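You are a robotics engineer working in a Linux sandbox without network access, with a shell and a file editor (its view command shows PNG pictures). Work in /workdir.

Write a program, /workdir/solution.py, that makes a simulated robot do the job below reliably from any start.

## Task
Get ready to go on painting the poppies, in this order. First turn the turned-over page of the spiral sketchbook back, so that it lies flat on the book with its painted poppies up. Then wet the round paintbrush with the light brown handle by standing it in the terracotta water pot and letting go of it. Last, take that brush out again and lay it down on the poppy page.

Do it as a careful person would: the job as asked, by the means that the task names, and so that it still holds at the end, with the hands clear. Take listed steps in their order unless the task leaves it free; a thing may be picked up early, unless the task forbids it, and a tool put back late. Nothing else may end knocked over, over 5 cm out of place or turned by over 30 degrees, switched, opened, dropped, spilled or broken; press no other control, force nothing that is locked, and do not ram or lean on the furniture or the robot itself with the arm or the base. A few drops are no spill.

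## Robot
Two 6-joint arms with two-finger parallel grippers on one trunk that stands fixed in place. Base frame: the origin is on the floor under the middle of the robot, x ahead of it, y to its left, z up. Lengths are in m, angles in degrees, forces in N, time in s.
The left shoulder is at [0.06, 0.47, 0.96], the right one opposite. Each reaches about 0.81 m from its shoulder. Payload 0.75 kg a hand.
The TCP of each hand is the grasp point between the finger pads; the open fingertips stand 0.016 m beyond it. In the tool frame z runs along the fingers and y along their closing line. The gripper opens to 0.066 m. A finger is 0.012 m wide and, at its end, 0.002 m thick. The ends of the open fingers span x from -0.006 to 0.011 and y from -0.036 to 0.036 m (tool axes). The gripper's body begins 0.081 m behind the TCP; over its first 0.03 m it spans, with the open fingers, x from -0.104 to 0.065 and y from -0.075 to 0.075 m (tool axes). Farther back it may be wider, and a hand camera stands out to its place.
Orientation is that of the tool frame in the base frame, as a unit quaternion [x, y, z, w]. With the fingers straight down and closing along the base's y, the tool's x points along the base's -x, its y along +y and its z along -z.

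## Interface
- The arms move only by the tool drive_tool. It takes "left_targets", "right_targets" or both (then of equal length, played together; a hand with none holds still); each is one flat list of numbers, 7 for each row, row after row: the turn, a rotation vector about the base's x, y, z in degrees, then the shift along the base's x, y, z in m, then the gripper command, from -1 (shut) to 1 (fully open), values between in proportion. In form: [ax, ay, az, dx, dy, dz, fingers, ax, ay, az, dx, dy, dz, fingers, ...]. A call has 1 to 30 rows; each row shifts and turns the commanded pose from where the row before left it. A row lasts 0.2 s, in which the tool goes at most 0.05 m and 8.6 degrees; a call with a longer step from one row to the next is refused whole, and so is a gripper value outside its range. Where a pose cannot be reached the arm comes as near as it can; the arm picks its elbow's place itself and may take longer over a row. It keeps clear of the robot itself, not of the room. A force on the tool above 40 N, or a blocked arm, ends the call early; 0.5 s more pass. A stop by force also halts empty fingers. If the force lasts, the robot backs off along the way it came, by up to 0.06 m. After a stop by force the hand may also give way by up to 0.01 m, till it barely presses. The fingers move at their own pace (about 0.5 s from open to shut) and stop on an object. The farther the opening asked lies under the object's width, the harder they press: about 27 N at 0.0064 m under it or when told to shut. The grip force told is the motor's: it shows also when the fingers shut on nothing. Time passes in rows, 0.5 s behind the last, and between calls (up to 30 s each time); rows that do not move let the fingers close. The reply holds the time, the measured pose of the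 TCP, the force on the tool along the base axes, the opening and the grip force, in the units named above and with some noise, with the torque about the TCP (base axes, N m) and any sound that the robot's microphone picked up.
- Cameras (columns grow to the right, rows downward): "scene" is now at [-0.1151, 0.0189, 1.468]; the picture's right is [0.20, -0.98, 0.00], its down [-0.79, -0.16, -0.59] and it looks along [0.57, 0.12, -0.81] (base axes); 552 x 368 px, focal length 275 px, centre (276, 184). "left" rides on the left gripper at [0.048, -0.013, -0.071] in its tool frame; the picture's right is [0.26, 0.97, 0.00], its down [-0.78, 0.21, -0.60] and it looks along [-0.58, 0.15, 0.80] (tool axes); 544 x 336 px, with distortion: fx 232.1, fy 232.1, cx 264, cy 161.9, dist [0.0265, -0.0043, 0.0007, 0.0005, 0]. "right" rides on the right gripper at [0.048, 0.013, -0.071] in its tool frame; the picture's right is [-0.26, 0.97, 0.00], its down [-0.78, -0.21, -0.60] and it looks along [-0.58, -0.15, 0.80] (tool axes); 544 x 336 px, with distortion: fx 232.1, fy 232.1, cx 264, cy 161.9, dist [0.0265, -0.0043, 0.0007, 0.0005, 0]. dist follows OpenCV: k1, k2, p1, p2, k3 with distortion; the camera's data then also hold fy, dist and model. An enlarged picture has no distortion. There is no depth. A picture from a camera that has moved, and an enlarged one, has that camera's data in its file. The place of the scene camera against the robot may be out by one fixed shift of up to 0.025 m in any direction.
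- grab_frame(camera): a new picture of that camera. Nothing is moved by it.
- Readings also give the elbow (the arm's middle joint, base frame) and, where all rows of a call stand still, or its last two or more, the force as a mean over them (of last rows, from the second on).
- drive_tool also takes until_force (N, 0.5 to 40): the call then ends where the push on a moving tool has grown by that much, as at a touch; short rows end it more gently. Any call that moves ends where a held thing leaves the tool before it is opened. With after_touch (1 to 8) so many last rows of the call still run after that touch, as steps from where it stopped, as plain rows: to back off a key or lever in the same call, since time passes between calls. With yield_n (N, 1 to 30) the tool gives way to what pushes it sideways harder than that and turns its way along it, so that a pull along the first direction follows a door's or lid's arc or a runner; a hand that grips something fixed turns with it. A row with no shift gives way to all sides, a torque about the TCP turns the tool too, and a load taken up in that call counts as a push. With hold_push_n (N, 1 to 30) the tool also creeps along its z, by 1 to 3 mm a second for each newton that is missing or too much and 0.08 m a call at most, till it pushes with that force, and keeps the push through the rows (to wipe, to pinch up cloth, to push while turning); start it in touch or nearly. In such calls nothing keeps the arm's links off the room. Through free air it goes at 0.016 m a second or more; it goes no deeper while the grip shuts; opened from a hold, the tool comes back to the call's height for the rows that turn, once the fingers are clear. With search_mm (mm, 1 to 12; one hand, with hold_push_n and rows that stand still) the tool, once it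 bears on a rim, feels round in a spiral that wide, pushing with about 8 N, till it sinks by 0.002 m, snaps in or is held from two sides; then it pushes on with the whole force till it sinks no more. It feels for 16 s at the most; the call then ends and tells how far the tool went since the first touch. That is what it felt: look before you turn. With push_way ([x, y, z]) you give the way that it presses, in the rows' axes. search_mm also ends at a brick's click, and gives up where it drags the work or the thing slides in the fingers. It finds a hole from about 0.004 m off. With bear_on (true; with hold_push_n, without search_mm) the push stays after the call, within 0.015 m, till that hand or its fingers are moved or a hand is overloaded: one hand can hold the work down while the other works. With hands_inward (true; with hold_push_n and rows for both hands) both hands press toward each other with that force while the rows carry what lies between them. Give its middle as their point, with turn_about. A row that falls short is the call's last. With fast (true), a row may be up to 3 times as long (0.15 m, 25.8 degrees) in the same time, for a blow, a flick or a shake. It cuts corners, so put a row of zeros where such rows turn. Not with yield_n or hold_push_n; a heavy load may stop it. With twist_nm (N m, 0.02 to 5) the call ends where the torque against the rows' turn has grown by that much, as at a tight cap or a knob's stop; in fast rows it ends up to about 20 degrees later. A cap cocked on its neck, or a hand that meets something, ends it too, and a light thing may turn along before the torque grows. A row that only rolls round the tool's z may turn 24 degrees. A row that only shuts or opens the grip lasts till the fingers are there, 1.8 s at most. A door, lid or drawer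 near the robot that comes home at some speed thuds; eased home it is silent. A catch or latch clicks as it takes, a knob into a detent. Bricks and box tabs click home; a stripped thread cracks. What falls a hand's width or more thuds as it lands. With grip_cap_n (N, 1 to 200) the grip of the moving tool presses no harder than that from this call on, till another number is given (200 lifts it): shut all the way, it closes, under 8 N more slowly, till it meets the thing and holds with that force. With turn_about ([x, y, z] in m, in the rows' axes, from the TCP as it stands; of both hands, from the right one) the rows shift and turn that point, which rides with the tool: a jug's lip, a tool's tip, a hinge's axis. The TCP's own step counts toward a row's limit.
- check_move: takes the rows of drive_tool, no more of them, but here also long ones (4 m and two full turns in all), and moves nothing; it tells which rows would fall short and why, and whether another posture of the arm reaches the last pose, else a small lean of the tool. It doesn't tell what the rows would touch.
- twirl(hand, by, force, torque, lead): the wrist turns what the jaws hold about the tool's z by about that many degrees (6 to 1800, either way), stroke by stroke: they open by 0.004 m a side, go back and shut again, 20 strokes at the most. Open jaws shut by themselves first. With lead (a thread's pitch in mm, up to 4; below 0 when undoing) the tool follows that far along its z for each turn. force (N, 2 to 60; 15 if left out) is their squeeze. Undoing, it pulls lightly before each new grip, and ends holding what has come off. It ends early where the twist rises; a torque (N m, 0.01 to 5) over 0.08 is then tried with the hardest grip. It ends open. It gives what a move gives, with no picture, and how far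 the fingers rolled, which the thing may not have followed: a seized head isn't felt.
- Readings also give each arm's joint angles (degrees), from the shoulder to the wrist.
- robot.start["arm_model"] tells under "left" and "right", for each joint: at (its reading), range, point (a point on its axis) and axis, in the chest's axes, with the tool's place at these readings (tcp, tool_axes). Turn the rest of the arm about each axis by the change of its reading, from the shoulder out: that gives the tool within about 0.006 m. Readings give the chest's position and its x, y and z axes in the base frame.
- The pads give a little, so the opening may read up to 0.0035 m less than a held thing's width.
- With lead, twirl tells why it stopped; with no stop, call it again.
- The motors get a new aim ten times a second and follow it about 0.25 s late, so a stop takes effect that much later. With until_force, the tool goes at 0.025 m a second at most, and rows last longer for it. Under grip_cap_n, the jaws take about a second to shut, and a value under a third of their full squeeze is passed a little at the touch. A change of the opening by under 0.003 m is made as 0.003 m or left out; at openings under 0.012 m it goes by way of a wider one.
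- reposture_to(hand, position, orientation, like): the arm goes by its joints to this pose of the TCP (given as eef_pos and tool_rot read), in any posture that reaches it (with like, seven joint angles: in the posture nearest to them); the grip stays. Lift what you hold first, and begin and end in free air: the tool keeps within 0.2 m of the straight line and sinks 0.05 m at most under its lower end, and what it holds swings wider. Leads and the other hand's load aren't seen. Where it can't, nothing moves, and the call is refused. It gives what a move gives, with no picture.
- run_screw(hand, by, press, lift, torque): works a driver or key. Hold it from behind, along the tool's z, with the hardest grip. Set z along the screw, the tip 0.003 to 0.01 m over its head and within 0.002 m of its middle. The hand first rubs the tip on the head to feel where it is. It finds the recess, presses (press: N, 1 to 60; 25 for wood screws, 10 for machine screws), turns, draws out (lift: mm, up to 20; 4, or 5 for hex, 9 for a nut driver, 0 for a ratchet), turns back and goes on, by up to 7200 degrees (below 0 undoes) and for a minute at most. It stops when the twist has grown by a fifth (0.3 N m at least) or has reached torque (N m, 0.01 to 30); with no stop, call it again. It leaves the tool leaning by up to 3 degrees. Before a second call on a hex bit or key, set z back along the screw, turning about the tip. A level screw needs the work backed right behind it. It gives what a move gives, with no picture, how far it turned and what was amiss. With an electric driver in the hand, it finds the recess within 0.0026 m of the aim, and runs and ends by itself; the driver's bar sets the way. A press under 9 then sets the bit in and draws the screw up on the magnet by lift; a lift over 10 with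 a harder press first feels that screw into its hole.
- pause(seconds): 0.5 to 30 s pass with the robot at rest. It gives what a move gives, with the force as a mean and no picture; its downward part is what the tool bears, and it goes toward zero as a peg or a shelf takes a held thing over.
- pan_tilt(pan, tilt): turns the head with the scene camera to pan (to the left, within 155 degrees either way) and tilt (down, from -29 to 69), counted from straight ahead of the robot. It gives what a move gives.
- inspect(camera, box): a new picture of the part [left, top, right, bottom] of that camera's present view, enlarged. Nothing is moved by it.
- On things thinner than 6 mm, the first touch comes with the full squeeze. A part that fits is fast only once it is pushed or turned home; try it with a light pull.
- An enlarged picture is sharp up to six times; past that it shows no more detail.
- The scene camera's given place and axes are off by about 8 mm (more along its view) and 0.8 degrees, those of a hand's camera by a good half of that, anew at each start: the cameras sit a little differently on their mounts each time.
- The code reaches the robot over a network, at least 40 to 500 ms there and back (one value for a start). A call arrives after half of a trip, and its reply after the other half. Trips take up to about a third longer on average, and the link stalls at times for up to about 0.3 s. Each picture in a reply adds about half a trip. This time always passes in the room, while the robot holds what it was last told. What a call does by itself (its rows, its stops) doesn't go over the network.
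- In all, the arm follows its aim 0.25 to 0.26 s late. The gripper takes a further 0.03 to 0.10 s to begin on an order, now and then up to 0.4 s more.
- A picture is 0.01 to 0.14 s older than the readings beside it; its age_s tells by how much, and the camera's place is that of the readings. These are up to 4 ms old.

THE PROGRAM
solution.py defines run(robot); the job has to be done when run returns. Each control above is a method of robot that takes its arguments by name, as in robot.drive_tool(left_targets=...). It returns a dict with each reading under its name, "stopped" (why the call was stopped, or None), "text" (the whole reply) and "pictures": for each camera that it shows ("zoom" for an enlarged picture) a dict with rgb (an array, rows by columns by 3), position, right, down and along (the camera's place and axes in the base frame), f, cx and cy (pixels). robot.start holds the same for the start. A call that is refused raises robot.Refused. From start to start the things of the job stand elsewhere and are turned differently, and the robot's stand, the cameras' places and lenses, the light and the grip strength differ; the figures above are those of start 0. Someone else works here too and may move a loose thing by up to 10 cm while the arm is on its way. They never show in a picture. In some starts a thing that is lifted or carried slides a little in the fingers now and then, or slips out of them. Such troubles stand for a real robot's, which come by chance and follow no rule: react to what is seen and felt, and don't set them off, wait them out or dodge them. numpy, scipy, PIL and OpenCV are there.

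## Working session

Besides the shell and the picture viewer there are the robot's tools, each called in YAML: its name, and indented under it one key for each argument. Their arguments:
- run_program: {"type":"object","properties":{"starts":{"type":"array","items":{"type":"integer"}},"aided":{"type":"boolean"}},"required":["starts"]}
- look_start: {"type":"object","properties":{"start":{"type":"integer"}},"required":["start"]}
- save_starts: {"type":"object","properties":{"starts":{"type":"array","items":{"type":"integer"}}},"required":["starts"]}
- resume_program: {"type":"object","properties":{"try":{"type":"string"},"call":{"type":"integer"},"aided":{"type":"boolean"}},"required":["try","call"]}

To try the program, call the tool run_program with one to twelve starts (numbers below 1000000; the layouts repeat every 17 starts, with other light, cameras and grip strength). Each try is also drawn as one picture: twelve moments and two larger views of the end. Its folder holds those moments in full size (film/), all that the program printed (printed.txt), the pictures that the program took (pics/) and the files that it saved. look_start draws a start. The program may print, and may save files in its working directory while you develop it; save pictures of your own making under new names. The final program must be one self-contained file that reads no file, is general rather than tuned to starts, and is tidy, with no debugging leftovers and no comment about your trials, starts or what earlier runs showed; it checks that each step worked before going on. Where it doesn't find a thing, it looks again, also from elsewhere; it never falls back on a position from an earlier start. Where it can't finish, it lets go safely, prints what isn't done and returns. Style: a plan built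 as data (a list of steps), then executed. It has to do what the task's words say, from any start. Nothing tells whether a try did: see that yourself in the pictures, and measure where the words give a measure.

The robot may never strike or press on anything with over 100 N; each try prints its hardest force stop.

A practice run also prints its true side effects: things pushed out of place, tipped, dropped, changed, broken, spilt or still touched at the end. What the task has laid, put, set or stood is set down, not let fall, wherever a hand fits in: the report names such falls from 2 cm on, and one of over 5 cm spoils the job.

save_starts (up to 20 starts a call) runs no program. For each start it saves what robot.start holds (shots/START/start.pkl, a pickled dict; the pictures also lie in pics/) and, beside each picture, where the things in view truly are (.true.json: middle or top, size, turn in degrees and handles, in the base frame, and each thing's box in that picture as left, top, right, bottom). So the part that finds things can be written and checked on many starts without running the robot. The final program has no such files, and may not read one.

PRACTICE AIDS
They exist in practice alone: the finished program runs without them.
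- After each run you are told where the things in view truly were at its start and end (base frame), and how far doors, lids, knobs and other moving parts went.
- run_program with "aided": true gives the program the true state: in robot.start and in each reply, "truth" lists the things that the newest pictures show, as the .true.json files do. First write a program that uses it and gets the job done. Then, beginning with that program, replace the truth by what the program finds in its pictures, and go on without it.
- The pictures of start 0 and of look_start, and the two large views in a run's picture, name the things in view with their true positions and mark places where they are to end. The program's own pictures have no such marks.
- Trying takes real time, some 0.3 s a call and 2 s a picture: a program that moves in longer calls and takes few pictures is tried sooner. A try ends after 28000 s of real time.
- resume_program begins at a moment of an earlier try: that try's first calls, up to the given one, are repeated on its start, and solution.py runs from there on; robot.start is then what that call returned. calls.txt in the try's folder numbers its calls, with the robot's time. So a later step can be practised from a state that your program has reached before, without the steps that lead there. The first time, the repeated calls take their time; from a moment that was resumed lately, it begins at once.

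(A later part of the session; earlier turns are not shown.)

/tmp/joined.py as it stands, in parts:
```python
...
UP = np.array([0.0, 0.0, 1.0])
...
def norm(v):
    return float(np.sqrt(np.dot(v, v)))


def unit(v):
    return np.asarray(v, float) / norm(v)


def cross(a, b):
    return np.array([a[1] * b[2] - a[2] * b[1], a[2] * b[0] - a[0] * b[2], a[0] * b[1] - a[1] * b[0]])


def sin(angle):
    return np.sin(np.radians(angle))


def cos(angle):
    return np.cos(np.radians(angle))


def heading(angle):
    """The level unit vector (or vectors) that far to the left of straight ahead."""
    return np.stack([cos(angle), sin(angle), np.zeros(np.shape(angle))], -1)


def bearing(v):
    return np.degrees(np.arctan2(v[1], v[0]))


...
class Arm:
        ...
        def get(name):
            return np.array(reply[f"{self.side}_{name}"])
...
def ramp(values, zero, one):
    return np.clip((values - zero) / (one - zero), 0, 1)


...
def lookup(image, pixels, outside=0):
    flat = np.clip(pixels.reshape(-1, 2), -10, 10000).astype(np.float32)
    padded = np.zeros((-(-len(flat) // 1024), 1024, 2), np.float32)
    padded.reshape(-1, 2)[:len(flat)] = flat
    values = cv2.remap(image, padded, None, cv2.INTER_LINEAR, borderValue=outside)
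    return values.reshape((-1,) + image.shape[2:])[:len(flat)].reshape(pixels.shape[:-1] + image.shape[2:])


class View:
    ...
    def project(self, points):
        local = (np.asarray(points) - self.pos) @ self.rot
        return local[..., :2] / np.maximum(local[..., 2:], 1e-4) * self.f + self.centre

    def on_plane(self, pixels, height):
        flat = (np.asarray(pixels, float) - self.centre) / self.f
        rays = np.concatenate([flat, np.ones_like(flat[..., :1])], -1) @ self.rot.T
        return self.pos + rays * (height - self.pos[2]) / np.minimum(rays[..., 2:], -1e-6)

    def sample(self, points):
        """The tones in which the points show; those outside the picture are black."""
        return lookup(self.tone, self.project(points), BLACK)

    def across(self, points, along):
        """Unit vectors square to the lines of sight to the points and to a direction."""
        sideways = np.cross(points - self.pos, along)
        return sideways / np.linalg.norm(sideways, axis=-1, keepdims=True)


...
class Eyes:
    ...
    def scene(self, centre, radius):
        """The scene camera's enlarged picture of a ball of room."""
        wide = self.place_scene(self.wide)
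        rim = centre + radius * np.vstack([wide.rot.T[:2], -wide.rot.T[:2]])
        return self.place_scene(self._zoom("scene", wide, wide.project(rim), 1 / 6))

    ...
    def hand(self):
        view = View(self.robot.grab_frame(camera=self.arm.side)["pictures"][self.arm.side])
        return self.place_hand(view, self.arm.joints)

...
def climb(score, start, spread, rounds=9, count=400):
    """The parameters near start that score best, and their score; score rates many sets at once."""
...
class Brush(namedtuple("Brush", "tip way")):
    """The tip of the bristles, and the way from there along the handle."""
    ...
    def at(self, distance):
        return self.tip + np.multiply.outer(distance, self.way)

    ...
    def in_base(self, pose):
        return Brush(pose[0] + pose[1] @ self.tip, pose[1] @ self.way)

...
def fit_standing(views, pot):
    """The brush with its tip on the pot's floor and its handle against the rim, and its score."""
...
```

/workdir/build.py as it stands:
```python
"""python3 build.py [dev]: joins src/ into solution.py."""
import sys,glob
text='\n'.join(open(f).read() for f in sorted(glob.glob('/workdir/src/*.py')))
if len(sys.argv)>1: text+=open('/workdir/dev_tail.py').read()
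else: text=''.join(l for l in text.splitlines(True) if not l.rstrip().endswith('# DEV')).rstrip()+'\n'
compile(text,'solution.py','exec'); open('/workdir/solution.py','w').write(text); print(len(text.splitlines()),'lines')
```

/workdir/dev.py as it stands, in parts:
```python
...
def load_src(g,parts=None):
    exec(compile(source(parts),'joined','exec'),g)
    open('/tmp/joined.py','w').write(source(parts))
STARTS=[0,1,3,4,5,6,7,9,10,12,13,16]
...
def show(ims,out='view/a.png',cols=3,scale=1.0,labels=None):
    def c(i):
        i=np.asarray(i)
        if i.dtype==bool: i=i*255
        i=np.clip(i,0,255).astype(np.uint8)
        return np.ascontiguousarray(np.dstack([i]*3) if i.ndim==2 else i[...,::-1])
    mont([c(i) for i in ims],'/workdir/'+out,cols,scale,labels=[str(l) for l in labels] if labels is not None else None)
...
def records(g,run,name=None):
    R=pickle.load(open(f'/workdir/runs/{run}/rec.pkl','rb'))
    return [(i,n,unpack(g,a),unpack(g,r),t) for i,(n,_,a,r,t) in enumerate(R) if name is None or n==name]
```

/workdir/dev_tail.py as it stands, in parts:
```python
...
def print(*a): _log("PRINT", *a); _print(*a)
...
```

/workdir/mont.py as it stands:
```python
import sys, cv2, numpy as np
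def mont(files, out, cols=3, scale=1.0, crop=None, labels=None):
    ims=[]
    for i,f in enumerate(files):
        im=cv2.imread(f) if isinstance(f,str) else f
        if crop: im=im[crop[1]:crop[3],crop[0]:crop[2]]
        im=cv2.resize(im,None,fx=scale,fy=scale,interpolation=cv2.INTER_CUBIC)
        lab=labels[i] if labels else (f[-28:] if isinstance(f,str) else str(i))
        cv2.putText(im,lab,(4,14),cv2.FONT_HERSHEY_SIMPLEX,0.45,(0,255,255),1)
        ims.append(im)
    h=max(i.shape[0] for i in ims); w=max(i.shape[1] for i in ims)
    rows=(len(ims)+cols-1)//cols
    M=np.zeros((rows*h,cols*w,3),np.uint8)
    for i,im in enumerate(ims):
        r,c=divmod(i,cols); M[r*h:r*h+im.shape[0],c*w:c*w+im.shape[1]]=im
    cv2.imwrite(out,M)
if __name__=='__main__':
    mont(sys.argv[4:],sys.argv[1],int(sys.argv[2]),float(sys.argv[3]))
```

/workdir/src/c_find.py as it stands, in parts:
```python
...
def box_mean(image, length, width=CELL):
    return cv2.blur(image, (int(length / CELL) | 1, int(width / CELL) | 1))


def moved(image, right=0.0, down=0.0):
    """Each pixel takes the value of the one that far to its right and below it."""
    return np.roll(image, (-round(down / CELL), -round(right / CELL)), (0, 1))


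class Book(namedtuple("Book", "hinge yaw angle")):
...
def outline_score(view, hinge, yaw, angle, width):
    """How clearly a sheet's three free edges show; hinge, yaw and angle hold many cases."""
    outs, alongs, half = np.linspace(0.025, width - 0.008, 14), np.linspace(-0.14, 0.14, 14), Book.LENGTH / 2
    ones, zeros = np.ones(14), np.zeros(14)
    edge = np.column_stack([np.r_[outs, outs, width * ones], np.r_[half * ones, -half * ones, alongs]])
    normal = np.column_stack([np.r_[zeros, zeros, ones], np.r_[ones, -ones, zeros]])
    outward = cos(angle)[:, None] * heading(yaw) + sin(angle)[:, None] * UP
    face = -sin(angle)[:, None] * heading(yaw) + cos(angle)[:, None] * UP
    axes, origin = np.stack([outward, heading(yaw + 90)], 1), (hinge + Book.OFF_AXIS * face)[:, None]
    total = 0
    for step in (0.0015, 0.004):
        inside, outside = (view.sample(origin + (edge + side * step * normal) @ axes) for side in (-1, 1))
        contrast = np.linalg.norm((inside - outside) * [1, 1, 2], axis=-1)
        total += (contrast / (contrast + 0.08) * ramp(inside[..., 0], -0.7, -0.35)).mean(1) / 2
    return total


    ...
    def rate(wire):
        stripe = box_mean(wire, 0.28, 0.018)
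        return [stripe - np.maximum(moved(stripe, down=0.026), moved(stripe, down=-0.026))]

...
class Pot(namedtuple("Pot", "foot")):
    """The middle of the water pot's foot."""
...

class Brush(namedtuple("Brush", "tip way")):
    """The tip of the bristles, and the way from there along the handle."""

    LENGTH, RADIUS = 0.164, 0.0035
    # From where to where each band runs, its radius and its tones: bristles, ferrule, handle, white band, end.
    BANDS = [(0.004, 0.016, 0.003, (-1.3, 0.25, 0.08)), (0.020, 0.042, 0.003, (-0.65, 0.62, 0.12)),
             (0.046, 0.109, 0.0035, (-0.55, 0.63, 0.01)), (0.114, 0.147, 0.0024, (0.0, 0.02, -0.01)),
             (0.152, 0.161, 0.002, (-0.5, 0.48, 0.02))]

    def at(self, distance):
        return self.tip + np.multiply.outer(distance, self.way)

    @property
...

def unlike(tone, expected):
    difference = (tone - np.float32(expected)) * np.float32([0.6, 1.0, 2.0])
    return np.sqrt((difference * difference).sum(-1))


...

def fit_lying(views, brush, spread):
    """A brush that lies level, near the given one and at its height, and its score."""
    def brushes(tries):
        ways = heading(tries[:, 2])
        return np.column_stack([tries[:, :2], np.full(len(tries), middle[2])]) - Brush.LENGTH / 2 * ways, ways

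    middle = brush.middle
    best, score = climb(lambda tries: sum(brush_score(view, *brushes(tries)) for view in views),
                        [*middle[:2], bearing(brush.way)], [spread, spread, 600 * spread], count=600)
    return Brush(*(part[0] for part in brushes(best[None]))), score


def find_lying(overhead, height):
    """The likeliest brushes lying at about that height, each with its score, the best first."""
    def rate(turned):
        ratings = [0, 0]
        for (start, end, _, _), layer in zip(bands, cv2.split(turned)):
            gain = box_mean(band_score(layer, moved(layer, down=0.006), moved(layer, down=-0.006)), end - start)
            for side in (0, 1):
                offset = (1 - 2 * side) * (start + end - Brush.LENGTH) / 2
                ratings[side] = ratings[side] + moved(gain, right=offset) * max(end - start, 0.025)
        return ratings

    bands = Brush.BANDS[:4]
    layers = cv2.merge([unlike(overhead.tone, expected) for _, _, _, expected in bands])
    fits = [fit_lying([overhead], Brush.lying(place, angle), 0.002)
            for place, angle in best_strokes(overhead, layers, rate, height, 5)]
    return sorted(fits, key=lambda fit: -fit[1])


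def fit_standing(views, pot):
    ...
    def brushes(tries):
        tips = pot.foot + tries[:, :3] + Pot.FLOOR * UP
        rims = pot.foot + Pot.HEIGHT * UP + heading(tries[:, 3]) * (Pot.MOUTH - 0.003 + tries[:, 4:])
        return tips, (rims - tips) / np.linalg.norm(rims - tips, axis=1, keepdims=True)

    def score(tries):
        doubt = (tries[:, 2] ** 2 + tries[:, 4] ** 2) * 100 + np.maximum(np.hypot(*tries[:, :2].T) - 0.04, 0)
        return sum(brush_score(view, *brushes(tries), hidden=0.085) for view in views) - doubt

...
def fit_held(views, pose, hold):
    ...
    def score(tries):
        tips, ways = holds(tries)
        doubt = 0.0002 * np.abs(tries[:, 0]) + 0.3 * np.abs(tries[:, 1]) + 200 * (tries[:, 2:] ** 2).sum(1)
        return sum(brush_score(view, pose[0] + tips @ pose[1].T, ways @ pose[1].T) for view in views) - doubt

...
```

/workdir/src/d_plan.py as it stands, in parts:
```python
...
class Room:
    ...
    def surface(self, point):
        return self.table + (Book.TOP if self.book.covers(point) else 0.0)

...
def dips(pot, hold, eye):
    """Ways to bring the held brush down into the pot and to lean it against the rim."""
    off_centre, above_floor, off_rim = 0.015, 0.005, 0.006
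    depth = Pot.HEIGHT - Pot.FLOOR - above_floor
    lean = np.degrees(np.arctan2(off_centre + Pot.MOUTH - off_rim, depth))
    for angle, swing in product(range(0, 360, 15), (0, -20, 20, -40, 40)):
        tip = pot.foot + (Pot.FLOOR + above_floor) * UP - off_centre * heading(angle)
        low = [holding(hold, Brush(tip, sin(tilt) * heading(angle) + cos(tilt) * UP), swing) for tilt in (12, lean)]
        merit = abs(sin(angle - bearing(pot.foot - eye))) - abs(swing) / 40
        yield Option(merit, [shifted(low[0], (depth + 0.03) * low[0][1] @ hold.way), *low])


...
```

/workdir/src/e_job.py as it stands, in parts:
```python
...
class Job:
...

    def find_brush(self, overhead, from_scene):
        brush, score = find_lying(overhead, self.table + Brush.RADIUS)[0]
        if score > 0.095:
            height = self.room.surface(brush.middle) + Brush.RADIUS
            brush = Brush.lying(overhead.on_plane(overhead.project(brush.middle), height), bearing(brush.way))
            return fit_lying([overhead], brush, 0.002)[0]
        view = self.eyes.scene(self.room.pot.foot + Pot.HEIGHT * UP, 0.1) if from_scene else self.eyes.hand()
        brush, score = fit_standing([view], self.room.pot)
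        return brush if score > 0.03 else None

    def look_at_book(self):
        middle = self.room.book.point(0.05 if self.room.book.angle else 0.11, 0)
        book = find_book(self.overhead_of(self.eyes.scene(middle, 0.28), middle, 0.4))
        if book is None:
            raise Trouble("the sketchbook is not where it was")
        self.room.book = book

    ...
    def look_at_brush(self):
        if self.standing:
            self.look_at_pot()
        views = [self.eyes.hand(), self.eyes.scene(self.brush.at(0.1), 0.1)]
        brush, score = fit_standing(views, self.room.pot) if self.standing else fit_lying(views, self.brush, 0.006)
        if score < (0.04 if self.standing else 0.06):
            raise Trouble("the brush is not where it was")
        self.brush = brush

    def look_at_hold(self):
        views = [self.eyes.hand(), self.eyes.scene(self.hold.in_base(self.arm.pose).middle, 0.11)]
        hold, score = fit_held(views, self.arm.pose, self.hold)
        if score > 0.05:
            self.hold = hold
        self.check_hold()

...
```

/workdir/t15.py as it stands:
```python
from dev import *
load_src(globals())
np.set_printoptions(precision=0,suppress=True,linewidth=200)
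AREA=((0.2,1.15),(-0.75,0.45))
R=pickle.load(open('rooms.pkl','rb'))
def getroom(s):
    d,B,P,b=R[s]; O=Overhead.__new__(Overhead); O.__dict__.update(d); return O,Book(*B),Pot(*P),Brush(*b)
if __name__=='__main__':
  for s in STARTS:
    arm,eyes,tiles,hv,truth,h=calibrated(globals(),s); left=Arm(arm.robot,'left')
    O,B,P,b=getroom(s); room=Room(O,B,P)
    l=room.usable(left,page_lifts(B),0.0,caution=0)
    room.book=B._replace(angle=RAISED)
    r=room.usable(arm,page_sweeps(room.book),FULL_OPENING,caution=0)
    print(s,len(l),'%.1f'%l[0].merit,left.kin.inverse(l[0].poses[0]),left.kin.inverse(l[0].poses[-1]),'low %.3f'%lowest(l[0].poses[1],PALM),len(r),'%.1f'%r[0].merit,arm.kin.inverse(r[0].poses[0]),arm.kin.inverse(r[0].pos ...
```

View /workdir/view/a.png

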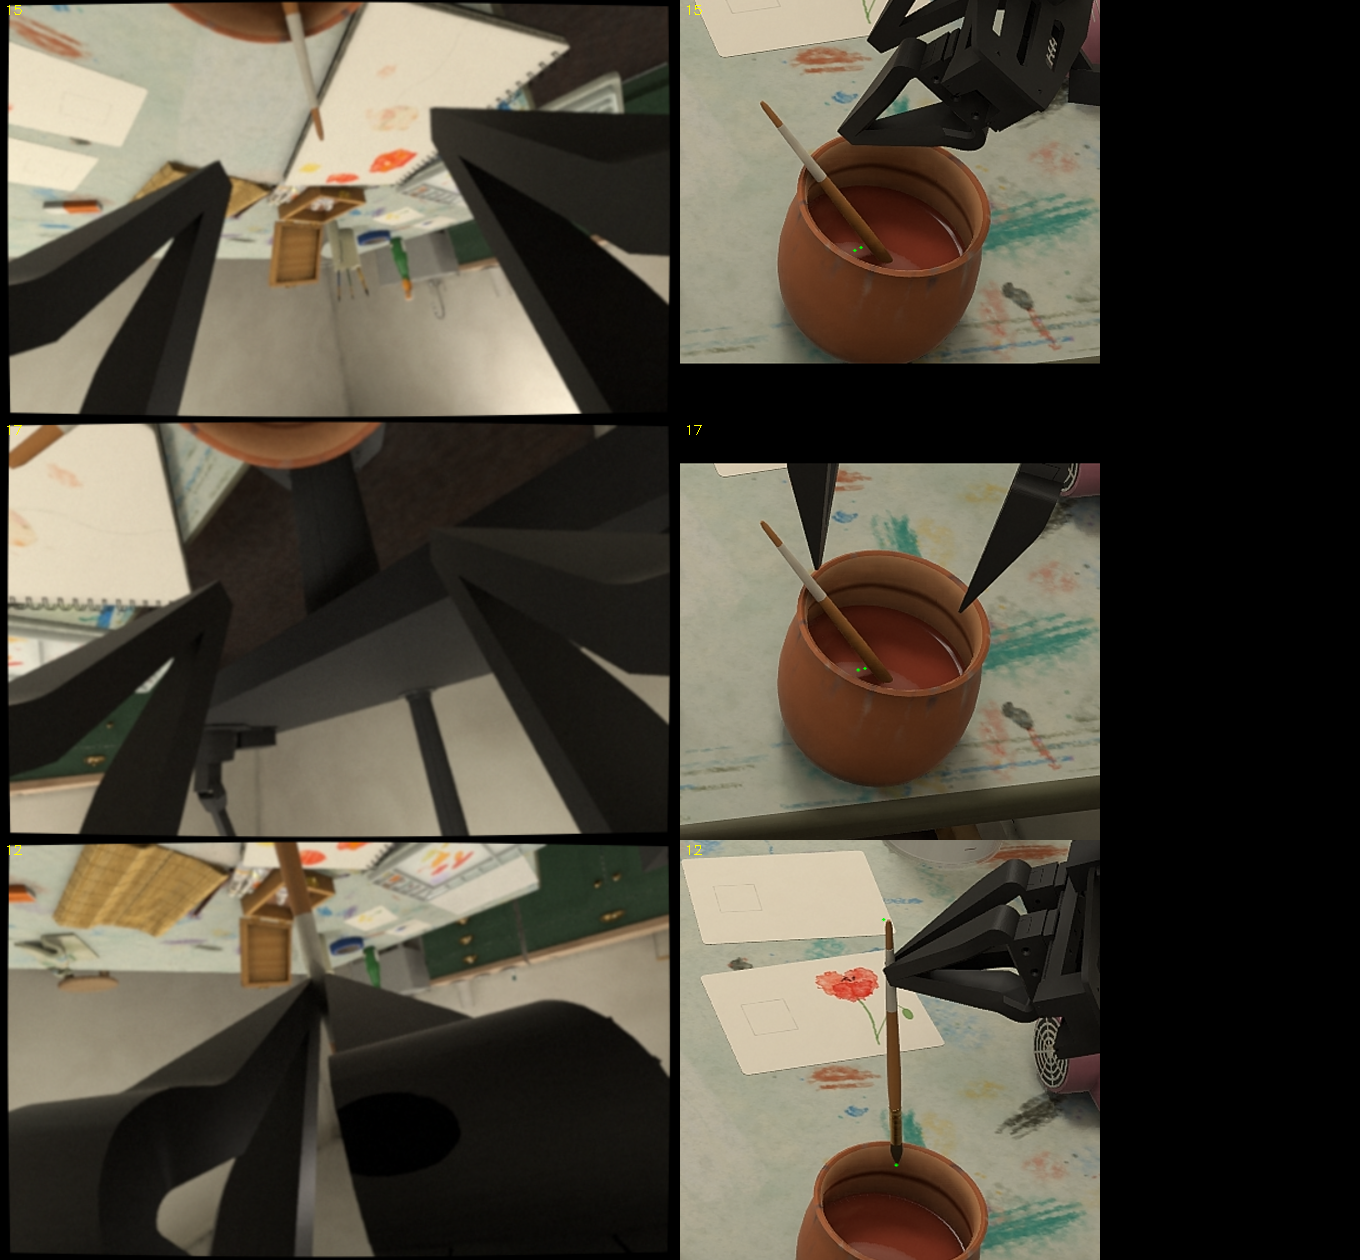

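```bash
cd /workdir; cat > t17.py <<'EOF'
from dev import *
load_src(globals())
np.set_printoptions(precision=2,suppress=True,linewidth=220)
R=records(globals(),'009_start0')
def strip(v,b,w=0.012):
    d=np.arange(-0.01,0.175,0.0005); line=b.at(d); ac=v.across(line[:1],b.way)
    P=line[None]+np.arange(-w,w,0.0005)[:,None,None]*ac[None]
    return lookup(v.rgb,v.project(P)),v.sample(P)
ims=[]
def ridge(views,b):
    def sc(T):
        tips=b.tip+T[:,:3]; ways=b.way+T[:,3:]; ways/=np.linalg.norm(ways,axis=1,keepdims=True); tot=0
        for v in views:
            line=tips[:,None]+np.linspace(0.07,0.16,30)[:,None]*ways[:,None]; ac=v.across(line[:,:1],ways[:,None])
            l,c,r=(v.sample(line+o*ac) for o in (-0.005,0,0.005))
            tot+=np.minimum(np.minimum(np.linalg.norm(c-l,axis=-1),np.linalg.norm(c-r,axis=-1)),0.4).mean(1)
        return tot-100*(T[:,:3]**2).sum(1)
    t,_=climb(sc,np.zeros(6),[.002]*3+[.02]*3); return Brush(b.tip+t[:3],unit(b.way+t[3:]))
for i in (10,11,12,15):
    _,n,a,r,t=R[i]; views=a[0]
    if n=='fit_standing':
        way=sin(44)*heading(67)+cos(44)*UP; b=Brush(np.array([0.409,-0.280,0.815])-0.082*way,way); b=ridge(views,b)
    elif n=='fit_held': b=r[0].in_base(a[1])
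    else: b=r[0]
    for v in views:
        im,T=strip(v,b); ims.append(im); print(i,n,'f %.0f'%v.f[0])
        for d in (0.01,0.03,0.06,0.085,0.1,0.12,0.14,0.156):
            k=int((d+0.01)/0.0005); print('    ',d,T[22:27,k-4:k+4].mean((0,1)),' bg',T[8:12,k-4:k+4].mean((0,1)),T[36:40,k-4:k+4].mean((0,1)))
show(ims,cols=2,scale=1.8)
EOF
python3 t17.py
```

```text
10 fit_lying f 232
     0.01 [-3.  0.  0.]  bg [-3.  0.  0.] [-3.  0.  0.]
     0.03 [-3.  0.  0.]  bg [-3.  0.  0.] [-3.  0.  0.]
     0.06 [-0.68  0.72  0.01]  bg [-0.41  0.02 -0.  ] [-0.5   0.04  0.02]
     0.085 [-0.6   0.48 -0.02]  bg [-0.32  0.03  0.  ] [-0.42  0.04  0.03]
     0.1 [-0.43  0.41 -0.03]  bg [-0.22  0.02  0.  ] [-0.3   0.04  0.04]
     0.12 [ 0.04  0.04 -0.  ]  bg [-0.18 -0.01  0.02] [-0.17 -0.01  0.03]
     0.14 [ 0.01  0.04 -0.  ]  bg [-0.15 -0.01  0.03] [-0.12 -0.02  0.02]
     0.156 [-0.43  0.52  0.01]  bg [-0.13 -0.01  0.02] [-0.11 -0.    0.02]
10 fit_lying f 1651
     0.01 [-1.3   0.11  0.02]  bg [-0.59 -0.02  0.04] [-0.65 -0.01  0.06]
     0.03 [-0.88  0.75  0.15]  bg [-0.53 -0.02  0.03] [-0.59 -0.01  0.03]
     0.06 [-0.7   0.66  0.02]  bg [-0.51 -0.02  0.01] [-0.6   0.    0.04]
     0.085 [-0.85  0.73  0.04]  bg [-0.4  -0.01  0.02] [-0.45  0.01  0.04]
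     0.1 [-0.84  0.83  0.07]  bg [-0.28 -0.02  0.02] [-0.37 -0.    0.05]
     0.12 [-0.07  0.    0.01]  bg [-0.26 -0.04  0.03] [-0.27 -0.05  0.05]
     0.14 [-0.09  0.    0.01]  bg [-0.26 -0.05  0.04] [-0.23 -0.06  0.04]
     0.156 [-0.64  0.66  0.04]  bg [-0.23 -0.05  0.03] [-0.21 -0.04  0.03]
11 fit_lying f 232
     0.01 [-3.  0.  0.]  bg [-3.  0.  0.] [-3.  0.  0.]
     0.03 [-3.  0.  0.]  bg [-3.  0.  0.] [-3.  0.  0.]
     0.06 [-3.  0.  0.]  bg [-3.  0.  0.] [-3.  0.  0.]
     0.085 [-0.31  0.48 -0.01]  bg [-0.26  0.01  0.02] [-0.18 -0.    0.01]
     0.1 [-0.33  0.48 -0.01]  bg [-0.24 -0.    0.  ] [-0.16  0.    0.01]
     0.12 [0.05 0.04 0.  ]  bg [-0.16  0.    0.01] [-0.07 -0.02 -0.  ]
     0.14 [0.03 0.04 0.  ]  bg [-0.11 -0.01  0.  ] [-0.06 -0.01  0.  ]
     0.156 [-0.51  0.51 -0.01]  bg [-0.23  0.03  0.02] [-0.09 -0.01 -0.  ]
11 fit_lying f 1651
     0.01 [-1.39  0.2   0.04]  bg [-0.39  0.04  0.02] [-0.01  0.   -0.  ]
     0.03 [-0.66  0.74  0.17]  bg [-0.36 -0.05  0.03] [-0.02 -0.   -0.  ]
     0.06 [-0.71  0.69  0.04]  bg [-0.67 -0.02  0.05] [-0.41 -0.02  0.04]
     0.085 [-1.12  0.04  0.02]  bg [-0.56 -0.    0.03] [-2.5   0.08 -0.01]
     0.1 [-0.98 -0.    0.02]  bg [-0.42 -0.01  0.01] [-1.63  0.05  0.01]
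     0.12 [-0.12  0.02  0.01]  bg [-0.32 -0.03  0.01] [-0.14 -0.03  0.01]
     0.14 [-0.09  0.01  0.01]  bg [-0.21 -0.04  0.01] [-0.09 -0.05  0.01]
     0.156 [-0.63  0.51  0.01]  bg [-0.38 -0.    0.02] [-0.1  -0.06  0.  ]
12 fit_held f 232
     0.01 [-3.  0.  0.]  bg [-3.  0.  0.] [-3.  0.  0.]
     0.03 [-3.  0.  0.]  bg [-3.  0.  0.] [-3.  0.  0.]
     0.06 [-3.  0.  0.]  bg [-3.  0.  0.] [-3.  0.  0.]
     0.085 [-3.  0.  0.]  bg [-3.  0.  0.] [-3.  0.  0.]
     0.1 [-0.84  0.73  0.04]  bg [-0.89  0.43  0.05] [-0.29  0.48  0.03]
     0.12 [-0.39  0.05  0.01]  bg [-0.69 -0.48 -0.07] [ 0.05 -0.03  0.02]
     0.14 [-1.24  0.03 -0.  ]  bg [-1.18  0.03 -0.01] [-1.94 -0.01 -0.  ]
     0.156 [-1.45  0.03 -0.  ]  bg [-1.43  0.04 -0.01] [-0.38  0.03 -0.  ]
12 fit_held f 1298
     0.01 [-1.83  0.5   0.07]  bg [-0.92  0.7  -0.01] [-0.78  0.63 -0.01]
     0.03 [-1.54  1.06  0.21]  bg [-0.13 -0.04  0.04] [-0.61 -0.59  0.34]
     0.06 [-0.99  0.87  0.07]  bg [-0.09 -0.02  0.02] [-0.08  0.01  0.03]
     0.085 [-1.    0.8   0.05]  bg [ 0.1   0.03 -0.  ] [ 0.08  0.04 -0.01]
     0.1 [-0.97  0.75  0.05]  bg [-0.12  0.09  0.1 ] [ 0.1   0.04 -0.01]
     0.12 [-0.41  0.09  0.01]  bg [-0.12  0.42 -0.14] [ 0.07  0.03 -0.01]
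     0.14 [-0.28  0.07  0.01]  bg [ 0.13  0.03 -0.  ] [-1.84  0.04 -0.  ]
     0.156 [-0.25  0.24  0.01]  bg [0.02 0.03 0.01] [-0.09 -0.01  0.03]
15 fit_standing f 232
     0.01 [-3.  0.  0.]  bg [-3.  0.  0.] [-3.  0.  0.]
     0.03 [-3.  0.  0.]  bg [-3.  0.  0.] [-3.  0.  0.]
     0.06 [-3.  0.  0.]  bg [-3.  0.  0.] [-3.  0.  0.]
     0.085 [-3.  0.  0.]  bg [-3.  0.  0.] [-3.  0.  0.]
     0.1 [-3.  0.  0.]  bg [-3.  0.  0.] [-2.89  0.13 -0.01]
     0.12 [-0.21  0.06  0.01]  bg [-0.15  0.01  0.  ] [-0.1  -0.02  0.01]
     0.14 [-0.26  0.05  0.01]  bg [-0.62  0.09  0.02] [-0.07 -0.04  0.  ]
     0.156 [-0.44  0.37 -0.  ]  bg [ 0.08  0.01 -0.  ] [-0.48  0.07  0.02]
15 fit_standing f 1558
     0.01 [-1.27  0.91 -0.05]  bg [-1.27  0.92 -0.04] [-1.25  0.87 -0.05]
     0.03 [-1.02  0.9  -0.04]  bg [-1.33  0.95 -0.05] [-0.87  0.71 -0.19]
     0.06 [-1.17  1.06  0.09]  bg [-1.05  0.64 -0.2 ] [-1.31  1.06 -0.25]
     0.085 [-1.08  0.98  0.08]  bg [-1.77  1.17 -0.23] [-1.74  1.18 -0.22]
     0.1 [-1.07  0.93  0.07]  bg [-1.94  1.05 -0.18] [-1.52  0.82 -0.01]
     0.12 [-0.42  0.12  0.01]  bg [-0.11  0.    0.02] [-0.83  0.83 -0.05]
     0.14 [-0.41  0.1   0.01]  bg [-0.09  0.02  0.02] [-0.08 -0.01  0.02]
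     0.156 [-0.6   0.47  0.04]  bg [-0.06  0.    0.03] [-0.09 -0.01  0.03]
```

View /workdir/view/a.png

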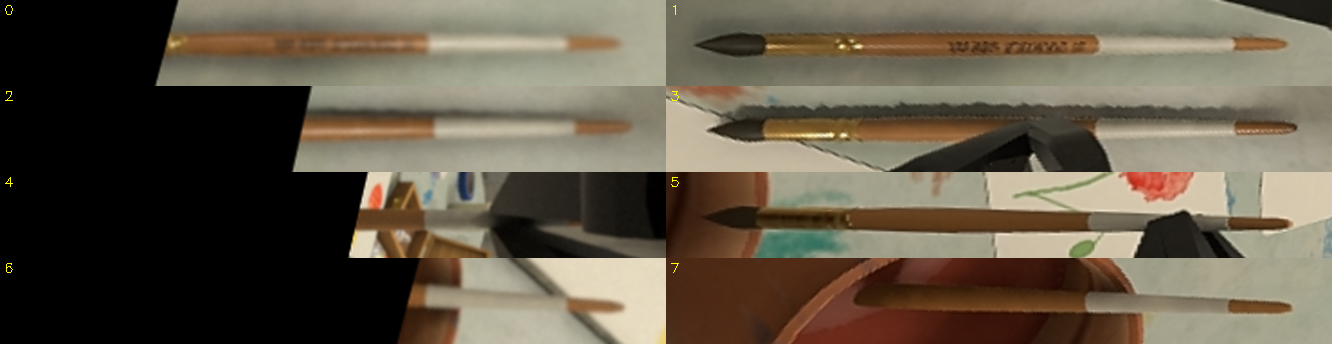

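```bash
cd /workdir; python3 - <<'EOF'
p='src/c_find.py'; s=open(p).read()
old=s[s.index("    # From where to where each band runs"):s.index("    def at(self, distance)")]
new='''    BANDS = [Band(0.005, 0.016, 0.0026, (-2.0, 0.0, 0.0), (-1.0, 0.55, 0.1)),  # bristles
             Band(0.020, 0.041, 0.0029, (-1.6, 0.5, 0.09), (-0.45, 1.1, 0.22)),  # ferrule
             Band(0.045, 0.108, 0.0033, (-1.2, 0.48, -0.02), (-0.35, 1.1, 0.09)),  # handle
             Band(0.113, 0.146, 0.0024, (-0.5, 0.0, -0.01), (0.1, 0.13, 0.02)),  # its white band
             Band(0.151, 0.162, 0.0017, (-1.0, 0.38, -0.02), (-0.35, 0.9, 0.07))]  # its end

'''
s=s.replace(old,new)
s=s.replace('''class Brush(namedtuple''','''# A part of the brush: from where to where it runs, its radius, and the range of its tones in light and shade.
Band = namedtuple("Band", "start end radius low high")


class Brush(namedtuple''')
old=s[s.index("def unlike("):s.index("def fit_lying")]
new='''def contrast(a, b):
    difference = (a - b) * np.float32([0.6, 1.0, 2.0])
    return np.sqrt((difference * difference).sum(-1))


def likeness(tone, band):
    return ramp(contrast(tone, np.clip(tone, np.float32(band.low), np.float32(band.high))), 0.2, 0)


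def brush_score(view, tips, ways, hidden=0.0):
    """How well the view bears out each of many brushes, but for a hidden length from the tip."""
    def scores(distances, band):
        line = tips[:, None] + distances[:, None] * ways[:, None]
        left, inner_left, inner_right, right = (view.sample(line + offset * across) for offset in (
            -band.radius - 0.0018, -0.35 * band.radius, 0.35 * band.radius, band.radius + 0.0018))
        inner = (inner_left + inner_right) / 2
        like, edges = likeness(inner, band), np.minimum(contrast(left, inner_left), contrast(right, inner_right))
        return like * edges / (edges + 0.15) - 0.3 * (1 - like) * ramp(inner[..., 0], -1.6, -1.2)

    sights = tips + Brush.LENGTH / 2 * ways - view.pos
    across, total = view.across(tips[:, None], ways[:, None]), 0
    for band in Brush.BANDS:
        start = max(band.start, hidden)
        if start < band.end:
            distances = np.linspace(start, band.end, 2 + int((band.end - start) / 0.005))
            total += scores(distances, band).mean(1) * np.clip(band.end - start, 0.025, 0.045) / Brush.LENGTH
    for beyond, band in ((-0.003, Brush.BANDS[0]), (Brush.LENGTH + 0.003, Brush.BANDS[-1])):
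        total -= 0.08 * np.maximum(scores(np.array([beyond]), band)[:, 0], 0)
    aslant = np.linalg.norm(np.cross(sights, ways), axis=1) / np.linalg.norm(sights, axis=1)
    return total * ramp(aslant, 0.1, 0.5)


'''
s=s.replace(old,new)
old=s[s.index("    def rate(turned):\n        ratings"):s.index("    fits = [fit_lying([overhead], Brush.lying")]
new='''    def rate(turned):
        ratings = [0, 0]
        for band, layer in zip(bands, cv2.split(turned)):
            stripe = layer - np.maximum(moved(layer, down=0.006), moved(layer, down=-0.006))
            gain = box_mean(stripe + 0.2 * layer, band.end - band.start) * np.clip(band.end - band.start, 0.025, 0.045)
            for side in (0, 1):
                ratings[side] += moved(gain, right=(1 - 2 * side) * (band.start + band.end - Brush.LENGTH) / 2)
        return ratings

    bands = Brush.BANDS[:4]
    layers = cv2.merge([np.float32(likeness(overhead.tone, band)) for band in bands])
'''
s=s.replace(old,new)
s=s.replace('''        contrast = np.linalg.norm((inside - outside) * [1, 1, 2], axis=-1)
        total += (contrast / (contrast + 0.08)''','''        step_up = np.linalg.norm((inside - outside) * [1, 1, 2], axis=-1)
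        total += (step_up / (step_up + 0.08)''')
s=s.replace("doubt = (tries[:, 2] ** 2 + tries[:, 4] ** 2) * 100 + np.maximum(np.hypot(*tries[:, :2].T) - 0.04, 0)","doubt = (tries[:, 2] ** 2 + tries[:, 4] ** 2) * 400 + 4 * np.maximum(np.hypot(*tries[:, :2].T) - 0.04, 0)")
s=s.replace("(Pot.MOUTH - 0.003 + tries[:, 4:])","(Pot.MOUTH - 0.002 + tries[:, 4:])")
s=s.replace("hidden=0.085","hidden=0.07")
s=s.replace("doubt = 0.0002 * np.abs(tries[:, 0]) + 0.3 * np.abs(tries[:, 1]) + 200 *","doubt = 0.0008 * np.abs(tries[:, 0]) + 1.2 * np.abs(tries[:, 1]) + 800 *")
open(p,'w').write(s)
EOF
cat > t18.py <<'EOF'
from dev import *
import sys
load_src(globals())
np.set_printoptions(precision=1,suppress=True,linewidth=220)
exec(open('t15.py').read().split("if __name__")[0].split("load_src(globals())")[1])
np.set_printoptions(precision=1,suppress=True,linewidth=220)
def say(b,s): return 'mid %s az %.1f el %.1f s %.3f'%(b.middle*1000,bearing(b.way),np.degrees(np.arcsin(b.way[2])),s)
if 'L' in sys.argv[1]:
  for s in STARTS:
    O,B,P,b=getroom(s); t=time.time(); F=find_lying(O,O.height+0.0035)
    print(s,say(*F[0]),(F[0][0].middle-b.middle)*1000,[(round(x[1],2),int(norm(x[0].middle-b.middle)*1000)) for x in F[1:]],'%.1fs'%(time.time()-t))
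for run in sys.argv[2:]:
  for i,n,a,r,t in records(globals(),run):
    if n in ('fit_standing','fit_held','fit_lying','find_lying'):
        t0=time.time(); f=globals()[n](*a); f=f[0] if n=='find_lying' else f
        tb=t and t.get('round paintbrush'); b=f[0].in_base(a[1]) if n=='fit_held' else f[0]
        print(run,i,n,say(b,f[1]),'| true',tb and (tb['centre'],tb['yaw'],90-tb['tilt']),'views',len(a[0]) if n!='find_lying' else '','%.1fs'%(time.time()-t0))
EOF
python3 t18.py L 009_start0
```

```text
0 mid [ 553.5 -245.8  751.4] az -0.1 el 0.0 s 0.608 [ 0.6 -0.1  0. ] [(0.2, 382), (0.18, 834), (0.16, 858), (0.06, 13)] 2.6s
1 mid [ 597.5 -248.6  751. ] az -1.3 el 0.0 s 0.449 [ 0.4 -0.   0. ] [(0.23, 853), (0.21, 689), (0.2, 669), (0.15, 286)] 2.8s
3 mid [ 654.2 -246.   751.3] az -0.4 el 0.0 s 0.606 [ 0.7 -0.1  0. ] [(0.2, 385), (0.14, 290), (0.08, 28), (0.04, 322)] 2.5s
4 mid [ 618.  -244.6  754.9] az -0.5 el 0.0 s 0.499 [0.1 0.2 0. ] [(0.18, 847), (0.14, 284), (0.04, 12), (0.02, 43)] 2.7s
5 mid [ 606.7 -287.4  753.9] az 0.2 el 0.0 s 0.623 [-0.5 -0.1  0. ] [(0.18, 855), (0.18, 350), (0.1, 38), (0.07, 783)] 2.6s
6 mid [ 653.5 -284.6  753. ] az -0.5 el 0.0 s 0.549 [0.1 0.8 0. ] [(0.21, 594), (0.14, 292), (0.07, 23), (0.05, 43)] 2.6s
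7 mid [ 555.9 -289.   754.5] az -0.1 el 0.0 s 0.603 [ 1. -0.  0.] [(0.2, 846), (0.17, 811), (0.05, 13), (0.04, 43)] 2.5s
9 mid [ 605.7 -236.1  758.7] az 0.4 el 0.0 s 0.640 [-0.   0.1  0. ] [(0.21, 282), (0.21, 854), (0.1, 39), (0.04, 10)] 2.5s
10 mid [ 643.6 -231.7  756.9] az 0.5 el 0.0 s 0.615 [1. 0. 0.] [(0.28, 592), (0.17, 863), (0.09, 37), (0.07, 19)] 2.4s
12 mid [ 595.8 -274.5  753.3] az 0.6 el 0.0 s 0.554 [ 0.2 -0.1  0. ] [(0.21, 503), (0.2, 848), (0.15, 809), (0.04, 330)] 2.5s
13 mid [ 601.1 -232.6  752.7] az 0.9 el 0.0 s 0.580 [ 0.9 -0.1  0. ] [(0.2, 416), (0.06, 37), (0.06, 321), (0.02, 10)] 2.4s
16 mid [ 605.4 -289.   751.7] az -0.4 el 0.0 s 0.458 [0.3 0.1 0. ] [(0.15, 285), (0.12, 806), (0.11, 375), (-0.01, 741)] 3.3s
009_start0 3 find_lying mid [ 553.2 -244.4  752.5] az -0.4 el 0.0 s 0.650 | true ([0.552, -0.24, 0.753], -90.0, 0) views  3.2s
009_start0 4 fit_lying mid [ 553.2 -244.4  752.5] az -0.4 el 0.0 s 0.649 | true ([0.552, -0.24, 0.753], -90.0, 0) views 1 0.1s
009_start0 8 find_lying mid [ 553.1 -244.4  752.5] az -0.3 el 0.0 s 0.646 | true ([0.552, -0.24, 0.753], -90.0, 0) views  3.6s
009_start0 9 fit_lying mid [ 553.1 -244.4  752.5] az -0.4 el 0.0 s 0.646 | true ([0.552, -0.24, 0.753], -90.0, 0) views 1 0.1s
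009_start0 10 fit_lying mid [ 552.7 -244.4  752.5] az -0.0 el 0.0 s 1.147 | true ([0.552, -0.24, 0.753], -90.0, 0) views 2 0.2s
009_start0 11 fit_lying mid [ 560.9 -245.3  752.5] az 119.2 el 0.0 s 0.891 | true ([0.559, -0.24, 0.754], 29.0, 0) views 2 0.2s
009_start0 12 fit_held mid [ 411.7 -275.3  944.3] az 58.9 el 77.9 s 0.723 | true ([0.41, -0.27, 0.949], 58.0, 78) views 2 0.2s
009_start0 15 fit_standing mid [ 409.1 -282.   813.7] az 56.7 el 45.8 s 0.684 | true ([0.408, -0.276, 0.816], 67.0, 46) views 2 0.8s
009_start0 17 fit_standing mid [ 409.  -281.8  813.7] az 56.2 el 45.8 s 0.565 | true ([0.408, -0.276, 0.816], 67.0, 46) views 2 0.8s
009_start0 20 find_lying mid [ 461.1 -306.5  752.5] az 18.9 el 0.0 s 0.277 | true ([0.408, -0.276, 0.816], 67.0, 46) views  3.2s
009_start0 21 fit_standing mid [ 408.2 -281.1  816.1] az 60.0 el 47.2 s 0.440 | true ([0.408, -0.276, 0.816], 67.0, 46) views 1 0.4s
009_start0 23 fit_standing mid [ 408.6 -281.9  814.5] az 56.0 el 45.3 s 0.583 | true ([0.408, -0.276, 0.816], 67.0, 46) views 2 0.8s
009_start0 26 find_lying mid [ 461.2 -306.5  752.5] az 19.0 el 0.0 s 0.279 | true ([0.408, -0.276, 0.816], 67.0, 46) views  3.7s
009_start0 27 fit_standing mid [ 407.9 -281.1  815.9] az 58.6 el 46.7 s 0.438 | true ([0.408, -0.276, 0.816], 67.0, 46) views 1 0.4s
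009_start0 29 fit_standing mid [ 408.7 -281.9  814.2] az 55.9 el 45.4 s 0.584 | true ([0.408, -0.276, 0.816], 67.0, 46) views 2 0.7s
009_start0 32 find_lying mid [ 472.7 -302.   752.5] az 16.8 el 0.0 s 0.308 | true ([0.408, -0.276, 0.816], 67.0, 46) views  4.1s
009_start0 33 fit_standing mid [ 407.4 -281.   815.9] az 57.6 el 46.4 s 0.440 | true ([0.408, -0.276, 0.816], 67.0, 46) views 1 0.4s
009_start0 35 fit_standing mid [ 409.5 -280.9  815.6] az 55.9 el 45.4 s 0.578 | true ([0.408, -0.276, 0.816], 67.0, 46) views 2 0.8s
```

```bash
cd /workdir; python3 - <<'EOF'
p='src/e_job.py'; s=open(p).read()
old=s[s.index("    def find_brush(self"):s.index("    def look_at_book")]
new='''    def find_brush(self, overhead, from_scene):
        """The brush, lying anywhere in the overhead view or standing in the pot; None if it does not show."""
        lying, lying_score = find_lying(overhead, self.table + Brush.RADIUS)[0]
        view = self.eyes.scene(self.room.pot.foot + Pot.HEIGHT * UP, 0.12) if from_scene else self.eyes.hand()
        standing, standing_score = fit_standing([view], self.room.pot)
        if max(lying_score - 0.35, standing_score - 0.25) < 0:
            return None
        if standing_score - 0.25 > lying_score - 0.35:
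            return standing
        height = self.room.surface(lying.middle) + Brush.RADIUS
        lying = Brush.lying(overhead.on_plane(overhead.project(lying.middle), height), bearing(lying.way))
        return fit_lying([overhead], lying, 0.002)[0]

'''
s=s.replace(old,new)
s=s.replace("if score < (0.04 if self.standing else 0.06):","if score < 0.3:")
s=s.replace("if score > 0.05:\n            self.hold = hold","if score > 0.3:\n            self.hold = hold")
open(p,'w').write(s)
p='src/d_plan.py'; s=open(p).read()
s=s.replace("off_centre, above_floor, off_rim = 0.015, 0.005, 0.006","off_centre, above_floor, off_rim = 0.028, 0.004, 0.006")
open(p,'w').write(s)
EOF
python3 build.py dev
```

```text
1549 lines
```

run_program:
  starts: [0,10]
  aided: true

```text
start 0: the program ran to its end; ended at 250 s after 159 calls; force stops 0; side effects: none; picture: runs/010_start0/film.png
truly, at the start (base frame, m): poppy page middle [0.387, 0.155, 0.811], turned to 152.0 degrees (shut 0.0, open 160.0); round paintbrush middle [0.552, -0.24, 0.753], turned -90.0 degrees; terracotta water pot middle [0.398, -0.291, 0.795], turned -100.0 degrees; sketchbook middle [0.484, -0.022, 0.761], turned -61.0 degrees; palette lid middle [0.416, 0.262, 0.754], turned -84.0 degrees; paint palette middle [0.417, 0.267, 0.765], turned -84.0 degrees
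truly, at the end (base frame, m): poppy page middle [0.491, -0.033, 0.765], turned to -0.0 degrees (shut 0.0, open 160.0); round paintbrush middle [0.486, -0.031, 0.769], turned 91.0 degrees; terracotta water pot middle [0.395, -0.294, 0.795], turned -99.0 degrees; sketchbook middle [0.485, -0.022, 0.761], turned -61.0 degrees; dryer switch middle [0.486, -0.498, 0.795], slid to -0.0 (shut 0.0, open 0.012); pencil sketch middle [0.464, 0.541, 0.75], its own corners [[0.347, 0.68, 0.751], [0.372, 0.384, 0.75], [0.581, 0.402, 0.75], [0.556, 0.698, 0.75]], 100% lying open; paint palette middle [0.417, 0.267, 0.765], turned -84.0 degrees; cordless hair dryer middle [0.486, -0.539, 0.779], turned -90.0 degrees
truly, parts that move: poppy page turns from 0 (shut) to 160 (open) degrees: 152 at the start, -0 to 152 on the way, -0 at the end; dryer switch slides from 0 (shut) to 12 (open) mm: -0 at the start, -0 to -0 on the way, -0 at the end; bamboo slats turns from 115 (shut) to 0 (open) degrees: 115.5 at the start, 115.5 to 115.5 on the way, 115.5 at the end; bamboo slats turns from 62 (shut) to 0 (open) degrees: 62.3 at the start, 62.3 to 62.3 on the way, 62.3 at the end; bamboo slats turns from 30 (shut) to 0 (open) degrees: 2.3 at the start, 2.3 to 2.3 on the way, 2.3 at the end; bamboo slats turns from 30 (shut) to 0 (open) degrees: 0 at the start, 0 to 0 on the way, 0 at the end; bamboo slats turns from 34 (shut) to 0 (open) degrees: 33.7 at the start, 33.7 to 33.7 on the way, 33.7 at the end; bamboo slats turns from 30 (shut) to 0 (open) degrees: -0 at the start, -0 to -0 on the way, -0 at the end
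Done: the page is turned back, and the wetted brush lies on it.

start 10: the program crashed; ended at 157 s after 70 calls; force stops 0; side effects: none; picture: runs/010_start10/film.png
truly, at the start (base frame, m): poppy page middle [0.487, 0.155, 0.811], turned to 152.0 degrees (shut 0.0, open 160.0); round paintbrush middle [0.652, -0.24, 0.753], turned -90.0 degrees; terracotta water pot middle [0.614, -0.347, 0.795], turned -18.0 degrees; sketchbook middle [0.584, -0.022, 0.761], turned -61.0 degrees
truly, at the end (base frame, m): poppy page middle [0.488, 0.155, 0.808], turned to 153.4 degrees (shut 0.0, open 160.0); round paintbrush middle [0.652, -0.24, 0.753], turned -90.0 degrees; terracotta water pot middle [0.614, -0.347, 0.795], turned -18.0 degrees; sketchbook middle [0.584, -0.023, 0.761], turned -61.0 degrees
truly, parts that move: poppy page turns from 0 (shut) to 160 (open) degrees: 152 at the start, 152 to 153.4 on the way, 153.4 at the end; dryer switch slides from 0 (shut) to 12 (open) mm: -0 at the start, -0 to -0 on the way, -0 at the end; bamboo slats turns from 115 (shut) to 0 (open) degrees: 115.5 at the start, 115.5 to 115.5 on the way, 115.5 at the end; bamboo slats turns from 62 (shut) to 0 (open) degrees: 62.3 at the start, 62.3 to 62.3 on the way, 62.3 at the end; bamboo slats turns from 30 (shut) to 0 (open) degrees: 2.3 at the start, 2.3 to 2.3 on the way, 2.3 at the end; bamboo slats turns from 30 (shut) to 0 (open) degrees: 0 at the start, 0 to 0 on the way, 0 at the end; bamboo slats turns from 30 (shut) to 0 (open) degrees: -0 at the start, -0 to -0 on the way, -0 at the end; bamboo slats turns from 34 (shut) to 0 (open) degrees: 33.7 at the start, 33.7 to 33.7 on the way, 33.7 at the end
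Could not bring the page down with the right hand: the poppies do not show on the book
Traceback (most recent call last):
  File "solution.py", line 1466, in run
    step.check(job)
    ~~~~~~~~~~^^^^^
  File "solution.py", line 1368, in check_page
    raise Trouble("the poppies do not show on the book")
<run_path>.Trouble: the poppies do not show on the book

During handling of the above exception, another exception occurred:

Traceback (most recent call last):
  File "solution.py", line 1546, in run
    try: _run(_Robot(robot))
         ~~~~^^^^^^^^^^^^^^^
  File "solution.py", line 1471, in run
    job.free_hand()
    ~~~~~~~~~~~~~^^
  File "solution.py", line 1432, in free_hand
    self.arm.open_to(max(self.arm.width, BRUSH_OPENING))
    ~~~~~~~~~~~~~~~~^^^^^^^^^^^^^^^^^^^^^^^^^^^^^^^^^^^^
  File "solution.py", line 1538, in g
    r = f(self, *a, **k); _log(" ", self.side[0], name, say(self, *a)); return r
  File "solution.py", line 258, in open_to
    self._play([], still=2)
    ~~~~~~~~~~^^^^^^^^^^^^^
  File "solution.py", line 200, in _play
    reply = self.robot.drive_tool(**{f"{self.side}_targets": flat}, **options)
  File "solution.py", line 1522, in g
    r = f(**k); _NOW["n"] += 1
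Refused: 1.003030303030303 is not a number from -1 to 1
```

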